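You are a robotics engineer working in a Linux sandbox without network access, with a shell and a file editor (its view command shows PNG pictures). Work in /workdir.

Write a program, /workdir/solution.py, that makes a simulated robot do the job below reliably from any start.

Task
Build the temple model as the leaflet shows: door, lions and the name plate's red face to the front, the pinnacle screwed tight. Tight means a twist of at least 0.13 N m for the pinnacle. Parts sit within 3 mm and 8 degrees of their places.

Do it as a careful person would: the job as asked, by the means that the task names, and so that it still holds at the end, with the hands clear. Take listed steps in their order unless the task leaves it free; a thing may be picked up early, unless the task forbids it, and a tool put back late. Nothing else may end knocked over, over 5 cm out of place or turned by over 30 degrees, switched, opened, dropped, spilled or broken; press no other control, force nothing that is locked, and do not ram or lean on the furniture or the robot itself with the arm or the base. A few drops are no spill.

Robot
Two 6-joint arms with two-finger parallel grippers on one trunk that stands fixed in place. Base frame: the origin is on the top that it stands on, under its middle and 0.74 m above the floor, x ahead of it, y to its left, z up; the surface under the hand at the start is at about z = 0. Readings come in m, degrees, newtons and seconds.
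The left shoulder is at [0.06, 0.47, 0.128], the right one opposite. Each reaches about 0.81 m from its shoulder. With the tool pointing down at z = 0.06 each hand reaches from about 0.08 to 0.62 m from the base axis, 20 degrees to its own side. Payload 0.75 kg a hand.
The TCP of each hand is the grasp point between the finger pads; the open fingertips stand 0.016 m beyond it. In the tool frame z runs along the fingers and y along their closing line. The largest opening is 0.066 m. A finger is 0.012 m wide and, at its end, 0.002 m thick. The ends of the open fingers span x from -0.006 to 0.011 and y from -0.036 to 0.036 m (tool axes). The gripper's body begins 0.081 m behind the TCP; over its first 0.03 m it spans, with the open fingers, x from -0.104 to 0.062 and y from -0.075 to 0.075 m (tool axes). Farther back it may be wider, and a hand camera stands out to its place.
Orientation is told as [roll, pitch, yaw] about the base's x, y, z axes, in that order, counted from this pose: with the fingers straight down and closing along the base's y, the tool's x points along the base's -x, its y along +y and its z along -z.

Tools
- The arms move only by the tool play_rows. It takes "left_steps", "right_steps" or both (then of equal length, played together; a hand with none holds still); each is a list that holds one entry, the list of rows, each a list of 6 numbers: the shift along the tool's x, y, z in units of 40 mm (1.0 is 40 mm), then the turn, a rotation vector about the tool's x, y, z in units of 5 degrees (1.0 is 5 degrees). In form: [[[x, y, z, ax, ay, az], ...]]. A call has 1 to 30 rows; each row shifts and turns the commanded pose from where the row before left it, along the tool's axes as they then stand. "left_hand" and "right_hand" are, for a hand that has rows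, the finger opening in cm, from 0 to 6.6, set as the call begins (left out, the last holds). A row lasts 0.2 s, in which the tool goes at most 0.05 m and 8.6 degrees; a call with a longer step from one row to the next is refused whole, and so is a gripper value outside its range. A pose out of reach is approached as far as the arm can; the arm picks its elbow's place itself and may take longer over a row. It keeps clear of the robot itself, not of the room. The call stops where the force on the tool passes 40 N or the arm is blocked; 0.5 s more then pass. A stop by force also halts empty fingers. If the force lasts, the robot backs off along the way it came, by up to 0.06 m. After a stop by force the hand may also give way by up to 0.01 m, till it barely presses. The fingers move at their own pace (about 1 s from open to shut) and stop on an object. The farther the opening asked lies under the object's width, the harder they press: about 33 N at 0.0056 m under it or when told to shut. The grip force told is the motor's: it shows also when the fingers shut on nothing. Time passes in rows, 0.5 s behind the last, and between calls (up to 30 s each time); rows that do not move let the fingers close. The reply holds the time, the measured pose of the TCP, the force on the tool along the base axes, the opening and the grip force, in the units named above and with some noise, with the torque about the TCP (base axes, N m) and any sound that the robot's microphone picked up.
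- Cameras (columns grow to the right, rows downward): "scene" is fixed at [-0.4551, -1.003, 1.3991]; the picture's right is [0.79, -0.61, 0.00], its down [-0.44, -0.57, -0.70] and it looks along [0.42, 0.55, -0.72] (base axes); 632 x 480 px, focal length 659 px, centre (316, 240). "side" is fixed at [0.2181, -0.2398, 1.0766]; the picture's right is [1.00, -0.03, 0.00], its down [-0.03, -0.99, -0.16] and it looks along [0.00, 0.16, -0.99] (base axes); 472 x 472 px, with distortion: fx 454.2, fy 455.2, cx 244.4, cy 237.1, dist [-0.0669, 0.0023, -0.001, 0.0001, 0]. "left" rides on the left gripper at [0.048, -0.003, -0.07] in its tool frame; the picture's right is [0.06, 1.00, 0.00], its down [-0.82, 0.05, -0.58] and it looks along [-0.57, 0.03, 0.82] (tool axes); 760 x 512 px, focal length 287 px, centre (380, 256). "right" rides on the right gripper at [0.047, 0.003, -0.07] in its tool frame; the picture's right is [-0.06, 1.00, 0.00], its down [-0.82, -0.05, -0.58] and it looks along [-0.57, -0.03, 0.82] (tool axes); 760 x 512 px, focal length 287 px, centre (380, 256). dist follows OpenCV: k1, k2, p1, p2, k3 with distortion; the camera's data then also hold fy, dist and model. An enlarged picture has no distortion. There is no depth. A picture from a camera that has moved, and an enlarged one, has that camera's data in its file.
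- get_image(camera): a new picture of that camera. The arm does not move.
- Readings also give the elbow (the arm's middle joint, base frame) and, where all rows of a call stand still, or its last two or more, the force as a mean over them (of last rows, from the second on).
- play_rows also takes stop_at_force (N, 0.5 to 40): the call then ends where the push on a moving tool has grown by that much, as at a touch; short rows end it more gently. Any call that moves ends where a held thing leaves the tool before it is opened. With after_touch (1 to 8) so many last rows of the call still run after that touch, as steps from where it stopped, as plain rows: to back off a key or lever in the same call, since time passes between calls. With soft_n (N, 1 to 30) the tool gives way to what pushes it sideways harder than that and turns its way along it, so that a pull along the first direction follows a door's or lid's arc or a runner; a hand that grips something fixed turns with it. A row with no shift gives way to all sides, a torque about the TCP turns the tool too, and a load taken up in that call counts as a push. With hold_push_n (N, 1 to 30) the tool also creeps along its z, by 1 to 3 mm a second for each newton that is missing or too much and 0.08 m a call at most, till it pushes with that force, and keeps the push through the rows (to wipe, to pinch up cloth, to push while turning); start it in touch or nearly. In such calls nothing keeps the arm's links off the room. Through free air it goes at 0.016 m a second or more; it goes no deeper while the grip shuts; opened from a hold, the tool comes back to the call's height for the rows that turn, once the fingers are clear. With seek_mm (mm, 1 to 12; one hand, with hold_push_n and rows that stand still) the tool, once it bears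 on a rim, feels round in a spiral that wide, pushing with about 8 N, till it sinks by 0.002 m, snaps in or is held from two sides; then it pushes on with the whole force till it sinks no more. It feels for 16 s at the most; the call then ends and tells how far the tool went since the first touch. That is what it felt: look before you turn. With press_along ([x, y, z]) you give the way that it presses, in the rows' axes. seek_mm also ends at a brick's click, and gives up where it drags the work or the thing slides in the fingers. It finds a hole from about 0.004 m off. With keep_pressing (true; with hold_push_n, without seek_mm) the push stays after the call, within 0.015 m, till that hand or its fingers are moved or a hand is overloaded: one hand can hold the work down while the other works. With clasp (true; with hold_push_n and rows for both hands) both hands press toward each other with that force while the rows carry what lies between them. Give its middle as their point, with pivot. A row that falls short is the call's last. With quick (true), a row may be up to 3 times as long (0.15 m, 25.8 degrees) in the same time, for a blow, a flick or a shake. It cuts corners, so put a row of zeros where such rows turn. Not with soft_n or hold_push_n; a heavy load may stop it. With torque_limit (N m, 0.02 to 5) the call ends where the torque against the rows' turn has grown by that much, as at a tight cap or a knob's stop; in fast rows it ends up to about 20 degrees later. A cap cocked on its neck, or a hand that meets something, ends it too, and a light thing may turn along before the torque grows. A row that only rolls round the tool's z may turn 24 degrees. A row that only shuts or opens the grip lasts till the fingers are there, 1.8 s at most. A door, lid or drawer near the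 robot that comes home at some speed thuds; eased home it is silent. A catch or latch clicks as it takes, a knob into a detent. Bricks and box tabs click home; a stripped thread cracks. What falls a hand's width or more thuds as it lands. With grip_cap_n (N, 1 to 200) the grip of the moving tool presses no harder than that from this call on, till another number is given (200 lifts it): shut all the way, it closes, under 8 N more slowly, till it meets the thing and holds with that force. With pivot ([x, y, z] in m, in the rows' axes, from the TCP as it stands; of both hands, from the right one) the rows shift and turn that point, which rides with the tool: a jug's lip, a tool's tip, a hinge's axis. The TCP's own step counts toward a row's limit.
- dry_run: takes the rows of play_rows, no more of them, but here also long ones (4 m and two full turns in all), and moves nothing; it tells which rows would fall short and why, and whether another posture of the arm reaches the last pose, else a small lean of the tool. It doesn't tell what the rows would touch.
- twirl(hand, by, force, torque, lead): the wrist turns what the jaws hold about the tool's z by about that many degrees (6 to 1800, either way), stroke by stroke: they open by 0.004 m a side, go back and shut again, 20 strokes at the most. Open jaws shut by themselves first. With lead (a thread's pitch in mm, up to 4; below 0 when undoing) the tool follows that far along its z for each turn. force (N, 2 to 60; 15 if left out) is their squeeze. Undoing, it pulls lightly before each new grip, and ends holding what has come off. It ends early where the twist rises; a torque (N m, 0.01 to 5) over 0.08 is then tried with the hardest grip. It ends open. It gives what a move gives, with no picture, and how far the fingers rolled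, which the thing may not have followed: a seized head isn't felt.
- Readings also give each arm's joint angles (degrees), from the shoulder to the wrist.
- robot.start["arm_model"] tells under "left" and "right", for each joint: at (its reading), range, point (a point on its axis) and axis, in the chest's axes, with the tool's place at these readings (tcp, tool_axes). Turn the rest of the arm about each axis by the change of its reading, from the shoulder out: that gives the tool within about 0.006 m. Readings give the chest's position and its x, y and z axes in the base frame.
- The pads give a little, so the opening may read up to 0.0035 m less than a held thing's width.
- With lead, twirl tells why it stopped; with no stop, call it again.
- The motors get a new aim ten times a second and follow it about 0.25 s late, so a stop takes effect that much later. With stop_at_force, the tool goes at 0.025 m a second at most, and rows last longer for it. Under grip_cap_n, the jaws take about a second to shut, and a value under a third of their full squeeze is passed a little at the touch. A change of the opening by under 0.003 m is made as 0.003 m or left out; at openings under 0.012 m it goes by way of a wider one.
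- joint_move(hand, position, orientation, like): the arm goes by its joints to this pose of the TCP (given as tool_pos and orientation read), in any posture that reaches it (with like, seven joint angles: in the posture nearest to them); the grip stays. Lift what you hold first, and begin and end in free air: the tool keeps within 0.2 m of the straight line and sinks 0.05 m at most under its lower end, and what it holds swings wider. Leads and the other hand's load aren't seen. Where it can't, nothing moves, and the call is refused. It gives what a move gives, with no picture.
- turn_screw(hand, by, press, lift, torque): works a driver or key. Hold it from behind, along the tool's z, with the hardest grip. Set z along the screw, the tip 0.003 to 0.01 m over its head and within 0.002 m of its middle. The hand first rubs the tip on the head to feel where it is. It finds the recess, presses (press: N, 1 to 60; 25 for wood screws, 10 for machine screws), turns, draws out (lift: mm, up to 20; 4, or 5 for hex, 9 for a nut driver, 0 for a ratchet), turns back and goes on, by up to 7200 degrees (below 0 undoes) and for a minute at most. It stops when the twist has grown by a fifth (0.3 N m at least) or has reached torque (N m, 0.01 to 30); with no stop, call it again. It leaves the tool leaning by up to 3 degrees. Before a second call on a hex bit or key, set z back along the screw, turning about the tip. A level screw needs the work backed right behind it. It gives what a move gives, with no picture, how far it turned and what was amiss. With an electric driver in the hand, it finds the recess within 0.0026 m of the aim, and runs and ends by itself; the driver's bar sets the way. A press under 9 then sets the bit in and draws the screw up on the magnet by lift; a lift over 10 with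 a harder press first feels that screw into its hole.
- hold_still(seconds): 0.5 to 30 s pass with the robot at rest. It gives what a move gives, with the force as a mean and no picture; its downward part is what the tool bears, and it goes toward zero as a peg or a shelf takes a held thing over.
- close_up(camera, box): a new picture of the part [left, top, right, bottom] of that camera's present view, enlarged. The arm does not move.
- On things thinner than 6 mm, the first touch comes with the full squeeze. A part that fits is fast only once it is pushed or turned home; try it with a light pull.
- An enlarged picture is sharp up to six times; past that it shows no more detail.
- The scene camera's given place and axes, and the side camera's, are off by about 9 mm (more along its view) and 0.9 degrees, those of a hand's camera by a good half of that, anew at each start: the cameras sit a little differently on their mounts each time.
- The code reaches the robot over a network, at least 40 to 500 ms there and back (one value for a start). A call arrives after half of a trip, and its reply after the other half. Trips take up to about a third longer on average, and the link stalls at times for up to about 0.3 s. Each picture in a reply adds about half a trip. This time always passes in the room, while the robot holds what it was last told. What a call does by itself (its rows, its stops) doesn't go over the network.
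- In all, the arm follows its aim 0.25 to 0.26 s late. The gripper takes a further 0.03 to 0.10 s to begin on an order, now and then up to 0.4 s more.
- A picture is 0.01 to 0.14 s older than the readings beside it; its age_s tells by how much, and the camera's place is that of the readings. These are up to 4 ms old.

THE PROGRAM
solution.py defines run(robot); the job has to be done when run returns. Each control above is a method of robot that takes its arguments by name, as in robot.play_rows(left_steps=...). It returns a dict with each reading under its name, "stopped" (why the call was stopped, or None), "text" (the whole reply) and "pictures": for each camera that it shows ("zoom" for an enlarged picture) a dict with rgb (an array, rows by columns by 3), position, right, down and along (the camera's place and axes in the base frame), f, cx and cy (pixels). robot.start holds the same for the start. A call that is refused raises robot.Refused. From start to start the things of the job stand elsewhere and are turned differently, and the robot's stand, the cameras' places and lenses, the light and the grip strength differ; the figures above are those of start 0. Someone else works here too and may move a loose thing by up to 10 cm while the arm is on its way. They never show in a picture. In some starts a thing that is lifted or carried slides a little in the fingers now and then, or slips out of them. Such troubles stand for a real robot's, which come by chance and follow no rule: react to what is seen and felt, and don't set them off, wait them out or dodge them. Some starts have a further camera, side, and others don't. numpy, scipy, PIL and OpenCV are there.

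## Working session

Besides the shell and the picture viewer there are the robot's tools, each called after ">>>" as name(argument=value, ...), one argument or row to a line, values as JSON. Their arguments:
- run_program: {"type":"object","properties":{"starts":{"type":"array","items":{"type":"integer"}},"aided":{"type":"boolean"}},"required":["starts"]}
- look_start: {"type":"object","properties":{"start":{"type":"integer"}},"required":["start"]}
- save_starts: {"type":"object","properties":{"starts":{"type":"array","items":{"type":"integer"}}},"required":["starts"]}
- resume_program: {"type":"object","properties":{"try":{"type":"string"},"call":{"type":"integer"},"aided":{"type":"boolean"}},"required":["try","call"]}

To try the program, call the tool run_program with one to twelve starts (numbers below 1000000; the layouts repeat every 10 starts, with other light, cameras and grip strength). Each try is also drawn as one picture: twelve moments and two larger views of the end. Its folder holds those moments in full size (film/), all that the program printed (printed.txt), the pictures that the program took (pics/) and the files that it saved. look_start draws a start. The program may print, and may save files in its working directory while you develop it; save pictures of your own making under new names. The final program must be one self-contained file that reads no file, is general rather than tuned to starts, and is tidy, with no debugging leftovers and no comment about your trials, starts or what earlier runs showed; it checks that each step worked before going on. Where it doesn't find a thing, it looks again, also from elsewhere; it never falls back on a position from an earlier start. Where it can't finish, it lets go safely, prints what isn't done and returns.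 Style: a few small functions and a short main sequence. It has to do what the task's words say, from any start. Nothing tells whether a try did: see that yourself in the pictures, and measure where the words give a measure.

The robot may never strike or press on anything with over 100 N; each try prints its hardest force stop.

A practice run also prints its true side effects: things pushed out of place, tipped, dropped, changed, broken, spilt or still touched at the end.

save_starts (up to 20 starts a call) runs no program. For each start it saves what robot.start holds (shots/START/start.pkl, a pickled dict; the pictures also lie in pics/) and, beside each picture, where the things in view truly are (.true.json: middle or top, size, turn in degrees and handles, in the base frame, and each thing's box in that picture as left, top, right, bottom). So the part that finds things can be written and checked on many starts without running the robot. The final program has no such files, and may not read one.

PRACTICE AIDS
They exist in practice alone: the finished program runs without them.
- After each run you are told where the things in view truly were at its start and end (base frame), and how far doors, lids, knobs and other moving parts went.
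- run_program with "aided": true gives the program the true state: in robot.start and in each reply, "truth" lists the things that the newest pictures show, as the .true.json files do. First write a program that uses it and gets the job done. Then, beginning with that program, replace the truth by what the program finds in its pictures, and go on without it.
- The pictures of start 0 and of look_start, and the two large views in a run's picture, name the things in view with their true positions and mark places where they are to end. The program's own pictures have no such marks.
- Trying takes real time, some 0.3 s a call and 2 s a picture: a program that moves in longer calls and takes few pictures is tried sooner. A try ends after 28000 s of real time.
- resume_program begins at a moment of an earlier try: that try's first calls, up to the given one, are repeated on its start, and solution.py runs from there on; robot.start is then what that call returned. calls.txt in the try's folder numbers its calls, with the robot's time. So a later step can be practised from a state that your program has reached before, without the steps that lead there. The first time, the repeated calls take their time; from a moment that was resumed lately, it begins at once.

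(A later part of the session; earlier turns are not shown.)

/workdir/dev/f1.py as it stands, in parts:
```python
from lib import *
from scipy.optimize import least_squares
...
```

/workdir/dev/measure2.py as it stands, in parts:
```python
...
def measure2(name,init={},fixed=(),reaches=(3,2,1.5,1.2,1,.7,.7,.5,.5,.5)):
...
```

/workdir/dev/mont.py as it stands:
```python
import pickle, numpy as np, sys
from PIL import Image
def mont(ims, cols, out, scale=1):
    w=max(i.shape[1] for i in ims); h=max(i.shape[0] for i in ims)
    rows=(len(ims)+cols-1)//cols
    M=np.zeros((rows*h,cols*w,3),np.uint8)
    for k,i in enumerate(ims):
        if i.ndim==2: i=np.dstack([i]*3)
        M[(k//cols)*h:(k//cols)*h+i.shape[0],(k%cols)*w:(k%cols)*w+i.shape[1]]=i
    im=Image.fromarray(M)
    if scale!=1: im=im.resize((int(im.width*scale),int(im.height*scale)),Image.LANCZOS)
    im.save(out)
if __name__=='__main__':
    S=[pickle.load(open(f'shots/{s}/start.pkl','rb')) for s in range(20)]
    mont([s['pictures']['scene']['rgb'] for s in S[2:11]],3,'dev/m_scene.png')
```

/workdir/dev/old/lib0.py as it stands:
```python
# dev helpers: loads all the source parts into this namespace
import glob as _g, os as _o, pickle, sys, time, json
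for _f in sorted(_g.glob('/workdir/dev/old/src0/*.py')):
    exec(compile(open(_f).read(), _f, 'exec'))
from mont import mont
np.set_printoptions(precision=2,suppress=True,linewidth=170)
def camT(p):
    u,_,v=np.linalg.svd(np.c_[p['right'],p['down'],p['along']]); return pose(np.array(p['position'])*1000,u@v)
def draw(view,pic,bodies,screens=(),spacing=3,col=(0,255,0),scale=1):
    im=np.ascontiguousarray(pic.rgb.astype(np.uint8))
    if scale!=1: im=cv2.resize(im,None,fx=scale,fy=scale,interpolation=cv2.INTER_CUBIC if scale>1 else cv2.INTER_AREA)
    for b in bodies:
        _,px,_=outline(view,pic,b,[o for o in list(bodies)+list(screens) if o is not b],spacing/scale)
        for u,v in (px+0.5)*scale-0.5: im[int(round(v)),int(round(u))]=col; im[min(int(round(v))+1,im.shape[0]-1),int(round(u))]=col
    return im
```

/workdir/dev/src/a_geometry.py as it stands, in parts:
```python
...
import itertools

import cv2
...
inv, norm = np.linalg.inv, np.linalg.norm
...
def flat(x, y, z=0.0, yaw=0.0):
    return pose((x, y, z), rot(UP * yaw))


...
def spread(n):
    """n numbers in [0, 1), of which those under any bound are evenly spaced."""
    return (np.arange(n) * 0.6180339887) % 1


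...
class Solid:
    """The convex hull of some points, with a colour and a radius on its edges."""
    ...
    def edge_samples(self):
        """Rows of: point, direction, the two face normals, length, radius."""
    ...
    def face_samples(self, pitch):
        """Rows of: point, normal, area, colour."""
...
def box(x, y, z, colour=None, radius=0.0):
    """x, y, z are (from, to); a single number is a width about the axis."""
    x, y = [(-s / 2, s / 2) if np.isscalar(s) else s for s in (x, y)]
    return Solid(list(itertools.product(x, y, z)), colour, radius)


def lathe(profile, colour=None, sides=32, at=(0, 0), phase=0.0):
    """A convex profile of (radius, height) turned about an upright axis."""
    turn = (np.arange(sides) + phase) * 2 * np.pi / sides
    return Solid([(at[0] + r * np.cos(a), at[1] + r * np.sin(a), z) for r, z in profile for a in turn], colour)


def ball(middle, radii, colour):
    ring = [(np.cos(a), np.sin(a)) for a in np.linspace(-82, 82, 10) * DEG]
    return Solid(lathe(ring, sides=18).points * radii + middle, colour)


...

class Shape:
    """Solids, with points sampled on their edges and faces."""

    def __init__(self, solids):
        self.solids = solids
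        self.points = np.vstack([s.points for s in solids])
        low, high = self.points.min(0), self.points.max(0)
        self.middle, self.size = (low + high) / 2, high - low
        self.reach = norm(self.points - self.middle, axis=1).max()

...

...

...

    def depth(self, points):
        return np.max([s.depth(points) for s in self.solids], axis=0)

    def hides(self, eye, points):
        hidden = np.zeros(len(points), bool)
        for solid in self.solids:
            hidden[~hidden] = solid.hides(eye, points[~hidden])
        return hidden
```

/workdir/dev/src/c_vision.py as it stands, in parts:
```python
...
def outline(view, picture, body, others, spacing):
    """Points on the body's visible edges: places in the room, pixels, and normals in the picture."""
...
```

View /workdir/dev/m.png

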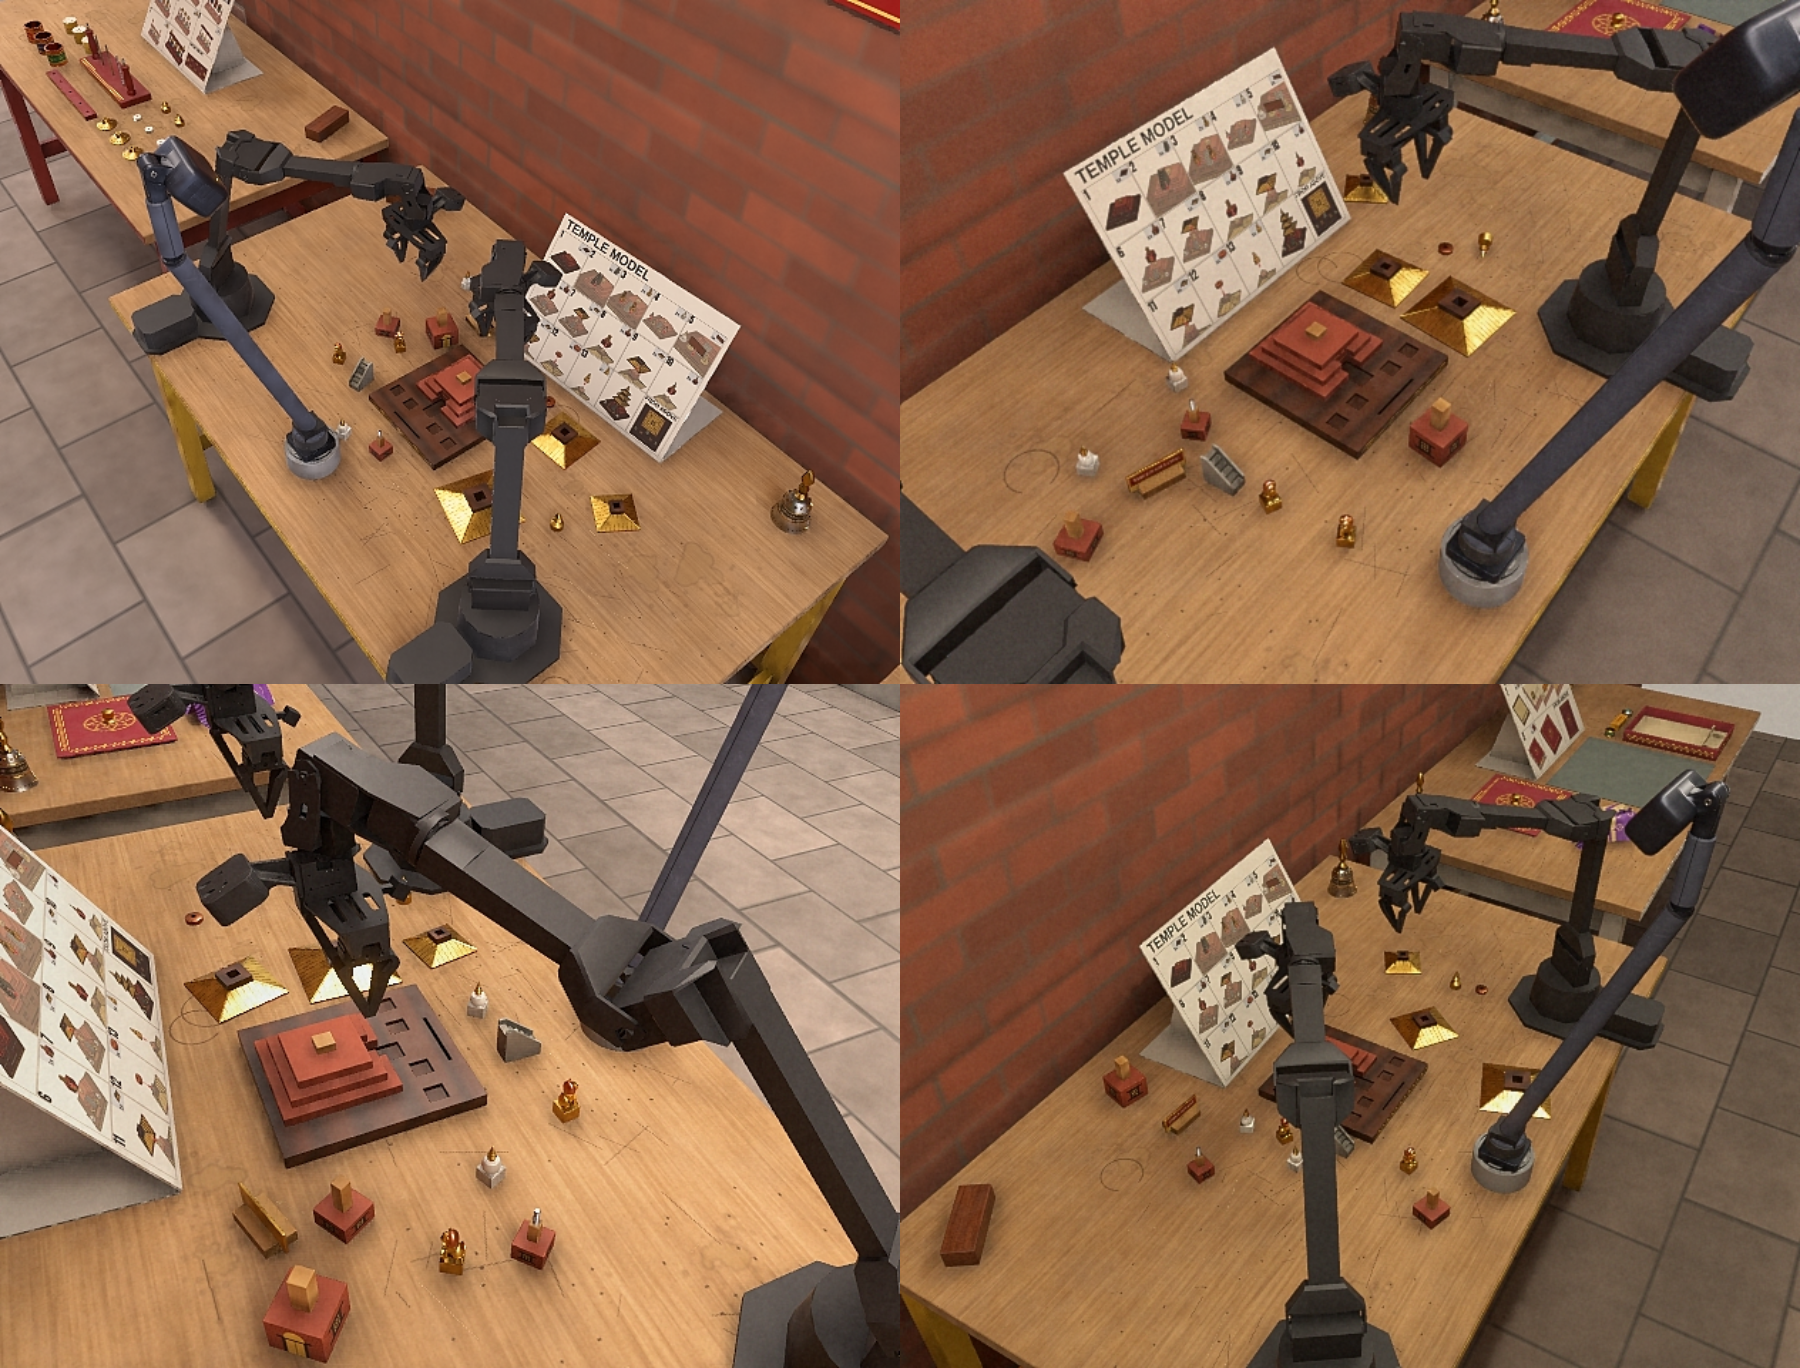

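```bash
cd /workdir/dev; mkdir -p old; cp -r src old/src0; cp lib.py old/lib0.py
python3 - <<'EOF'
s=open('src/a_geometry.py').read()
a=s.index('class Shape:')
s=s[:a]+'''class Shape:
    """Solids, with points sampled on their edges and faces."""

    def __init__(self, solids):
        self.solids = solids
        self.points = np.vstack([s.points for s in solids])
        low, high = self.points.min(0), self.points.max(0)
        self.middle, self.size = (low + high) / 2, high - low
        self.reach = norm(self.points - self.middle, axis=1).max()

    @functools.cached_property
    def edges(self):
        rows = np.vstack([s.edge_samples() for s in self.solids])
        at, n1, n2 = rows[:, :3], 0.02 * rows[:, 6:9], 0.02 * rows[:, 9:12]
        abuts = np.maximum(self.depth(at + n1 - n2), self.depth(at + n2 - n1)) > 0.015
        seam = abuts & (self.depth(at + n1 + n2) < 0)
        return rows[(self.depth(at) < 0.02) & ~seam]

    @functools.cached_property
    def faces(self):
        rows = np.vstack([s.face_samples(self.reach / 30) for s in self.solids])
        return rows[(self.depth(rows[:, :3] + 0.02 * rows[:, 3:6]) < 0) & (rows[:, 7] >= 0)]

    @functools.cached_property
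    def cloud(self):
        """Points all over the surface, for telling how near the hand comes."""
        pitch = max(3.0, self.reach / 20)
        edges = self.edges[(self.edges[:, 6:9] * self.edges[:, 9:12]).sum(1) < 0.8]
        faces = np.vstack([s.face_samples(pitch) for s in self.solids])[:, :3]
        return np.vstack([edges[spread(len(edges)) < edges[:, 12] / pitch * 1.5, :3], faces[self.depth(faces) < 0.01]])

    def depth(self, points):
        return np.max([s.depth(points) for s in self.solids], axis=0)

    def hides(self, eye, points):
        hidden = np.zeros(len(points), bool)
        for solid in self.solids:
            hidden[~hidden] = solid.hides(eye, points[~hidden])
        return hidden
'''
s=s.replace('import itertools\n','import functools\nimport itertools\n')
open('src/a_geometry.py','w').write(s)
EOF
cat > src/b_models.py <<'EOF'


# ---------------------------------------------------------------- the kit (x points to the temple's back)

GOLD, RED, PALE, DARK, WOOD, COPPER = range(6)
SKIN = 0.06
PLATE_TOP, TERRACE_TOP, TOWER_X, POCKET_DEPTH = 17.2, 53.0, 36.7, 6.0


class Kind:
    """A sort of part.

    It looks the same in so many turns (0: round). Each grip is a place for the pads, the angles
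    of their closing line, and the part's width there. A part goes in by so much from the first touch."""

    def __init__(self, name, solids, turns=1, grips=(), goes_in=0.0, top=None):
        self.name, self.shape, self.turns = name, Shape(solids), turns
        self.grips, self.goes_in, self.top = grips, goes_in, top

    @functools.cached_property
    def hull(self):
        return Solid(self.shape.points)


def mark(x, y, z, colour=None):
    """The mouth of a hole, or a painted patch, on a level face."""
    return box(x, y, (z - 1, z + SKIN), colour)


def make_base():
    solids = [box(233, 216, (0, PLATE_TOP), DARK), box((25.7, 47.7), 22, (TERRACE_TOP, 64.2), WOOD, 0.8)]
    for half, low, high in ((67.45, PLATE_TOP, 29.1), (54.8, 29.1, 41)):
        solids += [box((TOWER_X - half, -5.7), y, (low, high), RED) for y in ((-half, -13.75), (13.75, half))]
        solids.append(box((-5.7, TOWER_X + half), 2 * half, (low, high), RED))
    solids.append(box((-5.7, 79.1), 84.7, (41, TERRACE_TOP), RED))
    solids += [mark((-76.2, -52.8), (y - 11.7, y + 11.7), PLATE_TOP) for y in (-83, -39, 39, 83)]
    solids += [mark((-102.65, -98.35), 81.6, PLATE_TOP), mark((-54.7, -30.75), 27.5, PLATE_TOP)]
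    return Kind('base', solids)


def make_stair():
    side = [(-23.5, 0), (23.5, 0), (23.5, 49.3), (14.2, 49.3), (-23.5, 16.3)]
    solids = [Solid([(x, s * y, z) for x, z in side for y in (9.8, 13.05)], PALE, 0.5) for s in (-1, 1)]
    tops = np.r_[0, 11.3 + 6.2 * np.arange(6)]
    solids += [box((-23.5 + 7.85 * k, 23.5), 19.6, tops[k:k + 2], PALE) for k in range(6)]
    return Kind('stair', solids, 1, [((10, 0, 39), (0, 180), 26)], 41 - PLATE_TOP + POCKET_DEPTH)


def make_lion():
    solids = [box(22, 22, (0, 16.6), GOLD, 0.7), ball((3.6, 0, 22), (6.6, 7.2, 5.3), GOLD),
              ball((-1.7, 0, 29.9), (6.3, 6.5, 8.4), GOLD), ball((-0.9, 0, 41.7), (6.1, 8.5, 8.6), COPPER),
              ball((-5.9, 0, 42.7), (4.2, 5.5, 4.9), GOLD), ball((8.8, 0, 32), (1.6, 2.1, 7.3), COPPER)]
    solids += [lathe([(2.2, 16.6), (2.2, 30)], GOLD, 8, (-6.3, y)) for y in (-4.5, 4.5)]
    return Kind('lion', solids, 1, [((0, 0, 13.5), SQUARE, 22)], POCKET_DEPTH)


def make_stupa():
    solids = [box(22, 22, (0, 16), PALE, 0.7), lathe([(8.4, 16), (10.3, 22.5), (9.3, 25.6), (7.7, 28.9)], PALE, 24),
              lathe([(3, 28.9), (5.1, 34.8), (2.8, 37.7)], GOLD, 16), lathe([(3.8, 38.8), (2.4, 43), (0.5, 49.5)], GOLD, 16)]
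    return Kind('stupa', solids, 4, [((0, 0, 13.5), SQUARE, 22)], POCKET_DEPTH)


def make_plate():
    solids = [box(2.8, 80, (0, 30), GOLD, 0.3), box((-1.4 - SKIN, 0), 75.2, (2.4, 27.6), RED)]
    return Kind('name plate', solids, 1, [((0, 0, 21), (90, 270), 2.8)], POCKET_DEPTH)


def make_storey(name, width, height, tenon, tenon_top, extra=(), turns=4):
    solids = [box(width, width, (0, height), RED, 0.5), box(tenon, tenon, (height, tenon_top), WOOD, 0.8), *extra]
    grips = [((0, 0, height + 8), SQUARE, tenon)]
    return Kind(name, solids, turns, grips, 11.3, height)


def make_roof(name, width, collar, hole, height, goes_in):
    slope = [(sx * a / 2, sy * a / 2, z) for a, z in ((width, 3.2), (collar, height - 9.6)) for sx in (-1, 1) for sy in (-1, 1)]
    solids = [box(width, width, (0, 3.2), RED), Solid(slope, GOLD), box(collar, collar, (height - 9.6, height), DARK),
              mark(hole, hole, height, DARK)]
    return Kind(name, solids, 4, [((0, 0, height - 2.5), SQUARE, collar)], goes_in, height)


SQUARE, ROUND = (0, 90, 180, 270), range(0, 360, 30)
BASE, STAIR, LION, STUPA, PLATE = make_base(), make_stair(), make_lion(), make_stupa(), make_plate()
GROUND = make_storey('ground storey', 54.2, 41.7, 17.9, 81.9, [box((-27.1 - SKIN, 0), 14, (1, 33), GOLD)], 1)
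MIDDLE = make_storey('middle storey', 42.2, 21.8, 13.8, 59)
TOP = make_storey('top storey', 32.1, 21.8, 10.8, 45.2, [lathe([(2.95, 45.2), (2.95, 62.7), (1.8, 63.9)], PALE, 24)])
LARGE_ROOF = make_roof('large roof', 125.1, 46.1, 18.3, 28.8, 40.2)
MIDDLE_ROOF = make_roof('middle roof', 99.1, 35.7, 14.3, 25.6, 37.2)
SMALL_ROOF = make_roof('small roof', 76.1, 24, 11.5, 24.9, 23.4)
RING = Kind('lotus ring', [lathe([(12, 0), (12, 7.7)], COPPER), lathe([(3.6, 7), (3.6, 7.7 + SKIN)], None, 24)],
            0, [((0, 0, 6.5), ROUND, 24)], 17.2, 7.7)
PINNACLE = Kind('pinnacle', [lathe([(11.5, 0), (11.5, 11.9), (4.6, 16.5)], GOLD), lathe([(4.6, 16.5), (8.3, 21.5), (3.9, 26.4)], GOLD),
                             lathe([(3.9, 26.4), (5.3, 30), (0.4, 40)], GOLD)], 0, [((0, 0, 7), ROUND, 23)], 9.5)
BLOCK = Kind('slotted block', [box(x, 60, (0, 14), WOOD, 0.8) for x in ((-18, -2), (2, 18))], 2)
LEAFLET = Kind('leaflet', [Solid([(x, y, z) for x, z in ((-96.5, 0), (96.5, 0), (30, 265)) for y in (-210, 210)], PALE)])
TOWER = [GROUND, LARGE_ROOF, MIDDLE, MIDDLE_ROOF, TOP, SMALL_ROOF, RING, PINNACLE]
SUNK = PLATE_TOP - POCKET_DEPTH
FRONT_ROW = [(STAIR, flat(-30.2, 0, SUNK)), (LION, flat(-64.5, 39, SUNK)), (LION, flat(-64.5, -39, SUNK)),
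             (STUPA, flat(-64.5, 83, SUNK)), (STUPA, flat(-64.5, -83, SUNK)), (PLATE, flat(-100.5, 0, SUNK))]


# ---------------------------------------------------------------- the gripper (in the tool's frame)

PADS = np.array([3.0, 0, 11])
GRIPPER_BODY = [box((-25, 25), 150, (-112, -68)), box((-60, 45), 90, (-235, -95)), box((-104, -55), 46, (-140, -93)),
                box((25, 70), 36, (-105, -62))]


def finger_solids(width, sections):
    """Both fingers, from sections of (z, x from, x to, inner y, outer y)."""
    return [Solid([(x, side * (width / 2 + y), z) for z, x0, x1, y0, y1 in pair for x in (x0, x1) for y in (y0, y1)])
            for side in (-1, 1) for pair in zip(sections, sections[1:])]


@functools.lru_cache(None)
def fingers(width):
    return Shape(finger_solids(width, [(16, -3, 9.5, 0, 2), (-14, -13.5, 14, 1, 20), (-41, -28, 28, 2, 28), (-68, -28, 25, 2, 28)]))


def fingertips(width):
    shape = Shape(finger_solids(width, [(16, -1.4, 8.6, 0, 1.6), (-14, -12.6, 13.1, 3.25, 19.5)]))
    shape.edges = shape.edges[shape.edges[:, 2] > -6]
    return shape
EOF
cat > lib.py <<'EOF'
# dev helpers: loads all the source parts into this namespace
import glob as _g, os, pickle, sys, time, json
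for _f in sorted(_g.glob('/workdir/dev/src/*.py')):
    exec(compile(open(_f).read(), _f, 'exec'))
from mont import mont
np.set_printoptions(precision=2,suppress=True,linewidth=170)
def draw(view,bodies,screens=(),spacing=3,col=(0,255,0),scale=1):
    im=np.ascontiguousarray(view.rgb.astype(np.uint8))
    if scale!=1: im=cv2.resize(im,None,fx=scale,fy=scale,interpolation=cv2.INTER_CUBIC if scale>1 else cv2.INTER_AREA)
    for b in bodies:
        _,px,_=outline(view,b,[o for o in list(bodies)+list(screens) if o is not b],spacing/scale)
        for u,v in (px+0.5)*scale-0.5: im[int(round(v)):int(round(v))+2,int(round(u))]=col
    return im
EOF
sed -i 's/from lib import \*/import sys; sys.path.insert(0,"\/workdir\/dev\/old"); from lib0 import */' pmodels.py; sed -i "s#/workdir/dev/src/#/workdir/dev/old/src0/#" old/lib0.py
cat > m3.py <<'EOF'
from measure2 import *
ims=[]
for name,fx in(('stair',('r',)),('guardian lion',('r',)),('little stupa',('r',)),('lotus ring',()),('pinnacle',()),('name plate',('g',))):
    p,I=measure2(name,{},fx); ims+=I[:4]
mont(ims,4,'m.png')
EOF
export OMP_NUM_THREADS=1 OPENBLAS_NUM_THREADS=1; time python3 m3.py
```

```text
stair L=47.10 W=25.77 t=3.32 H=49.18 a=9.14 h0=17.76 x0=1.77 run=7.94? z0=10.21 rise=6.60 | match [0.51 0.5  0.45 0.42]
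guardian lion w=21.92 h=16.93 haunchx=4.02 haunchz=23.02 hauncha=6.92 haunchb=8.03 haunchc=5.45 chestx=-1.08 chestz=31.46 chesta=6.34 chestb=6.91 chestc=10.62 manex=-0.52 manez=41.84 manea=6.39 maneb=8.75 manec=8.70 facex=-6.39 facez=42.99 facea=3.35 faceb=5.43 facec=4.57 tailx=9.04 tailz=32.50 taila=1.94 tailb=1.89 tailc=7.55 legr=2.09 legz=30.75 legx=-6.01 legy=4.68 | match [0.7  0.67 0.71 0.78 0.7  0.66 0.41 0.46]
little stupa w=22.15 h=15.99 r0=8.27 r1=10.58 z1=22.32 r2=10.05 z2=24.08? r3=8.08 z3=28.79 r4=2.45 r5=5.14 z5=34.66 r6=2.71? z6=38.30? r7=3.94 z7=38.72 r8=2.37 z8=40.90 r9=2.73 z9=42.71 H=46.15 | match [0.76 0.71 0.72 0.71 0.68 0.74 0.68 0.75]
lotus ring r=12.61 h=6.86 hole=3.08 | match [0.71 0.67 0.67 0.67]
pinnacle r=11.47 h=12.39 r1=3.50 z1=18.29 r2=8.44 z2=22.36 r3=3.95 z3=27.45 r4=5.44 z4=31.32 H=41.57 hole=3.36? | match [0.77 0.81 0.77 0.78]
name plate t=2.27 L=79.46 z0=4.62 H=30.23 b=2.34 bw=36.69 bl=60.34 bh=13.80 | match [0.64 0.66 0.78 0.8 ]
real	1m15.859s
user	1m13.446s
sys	0m1.814s
```

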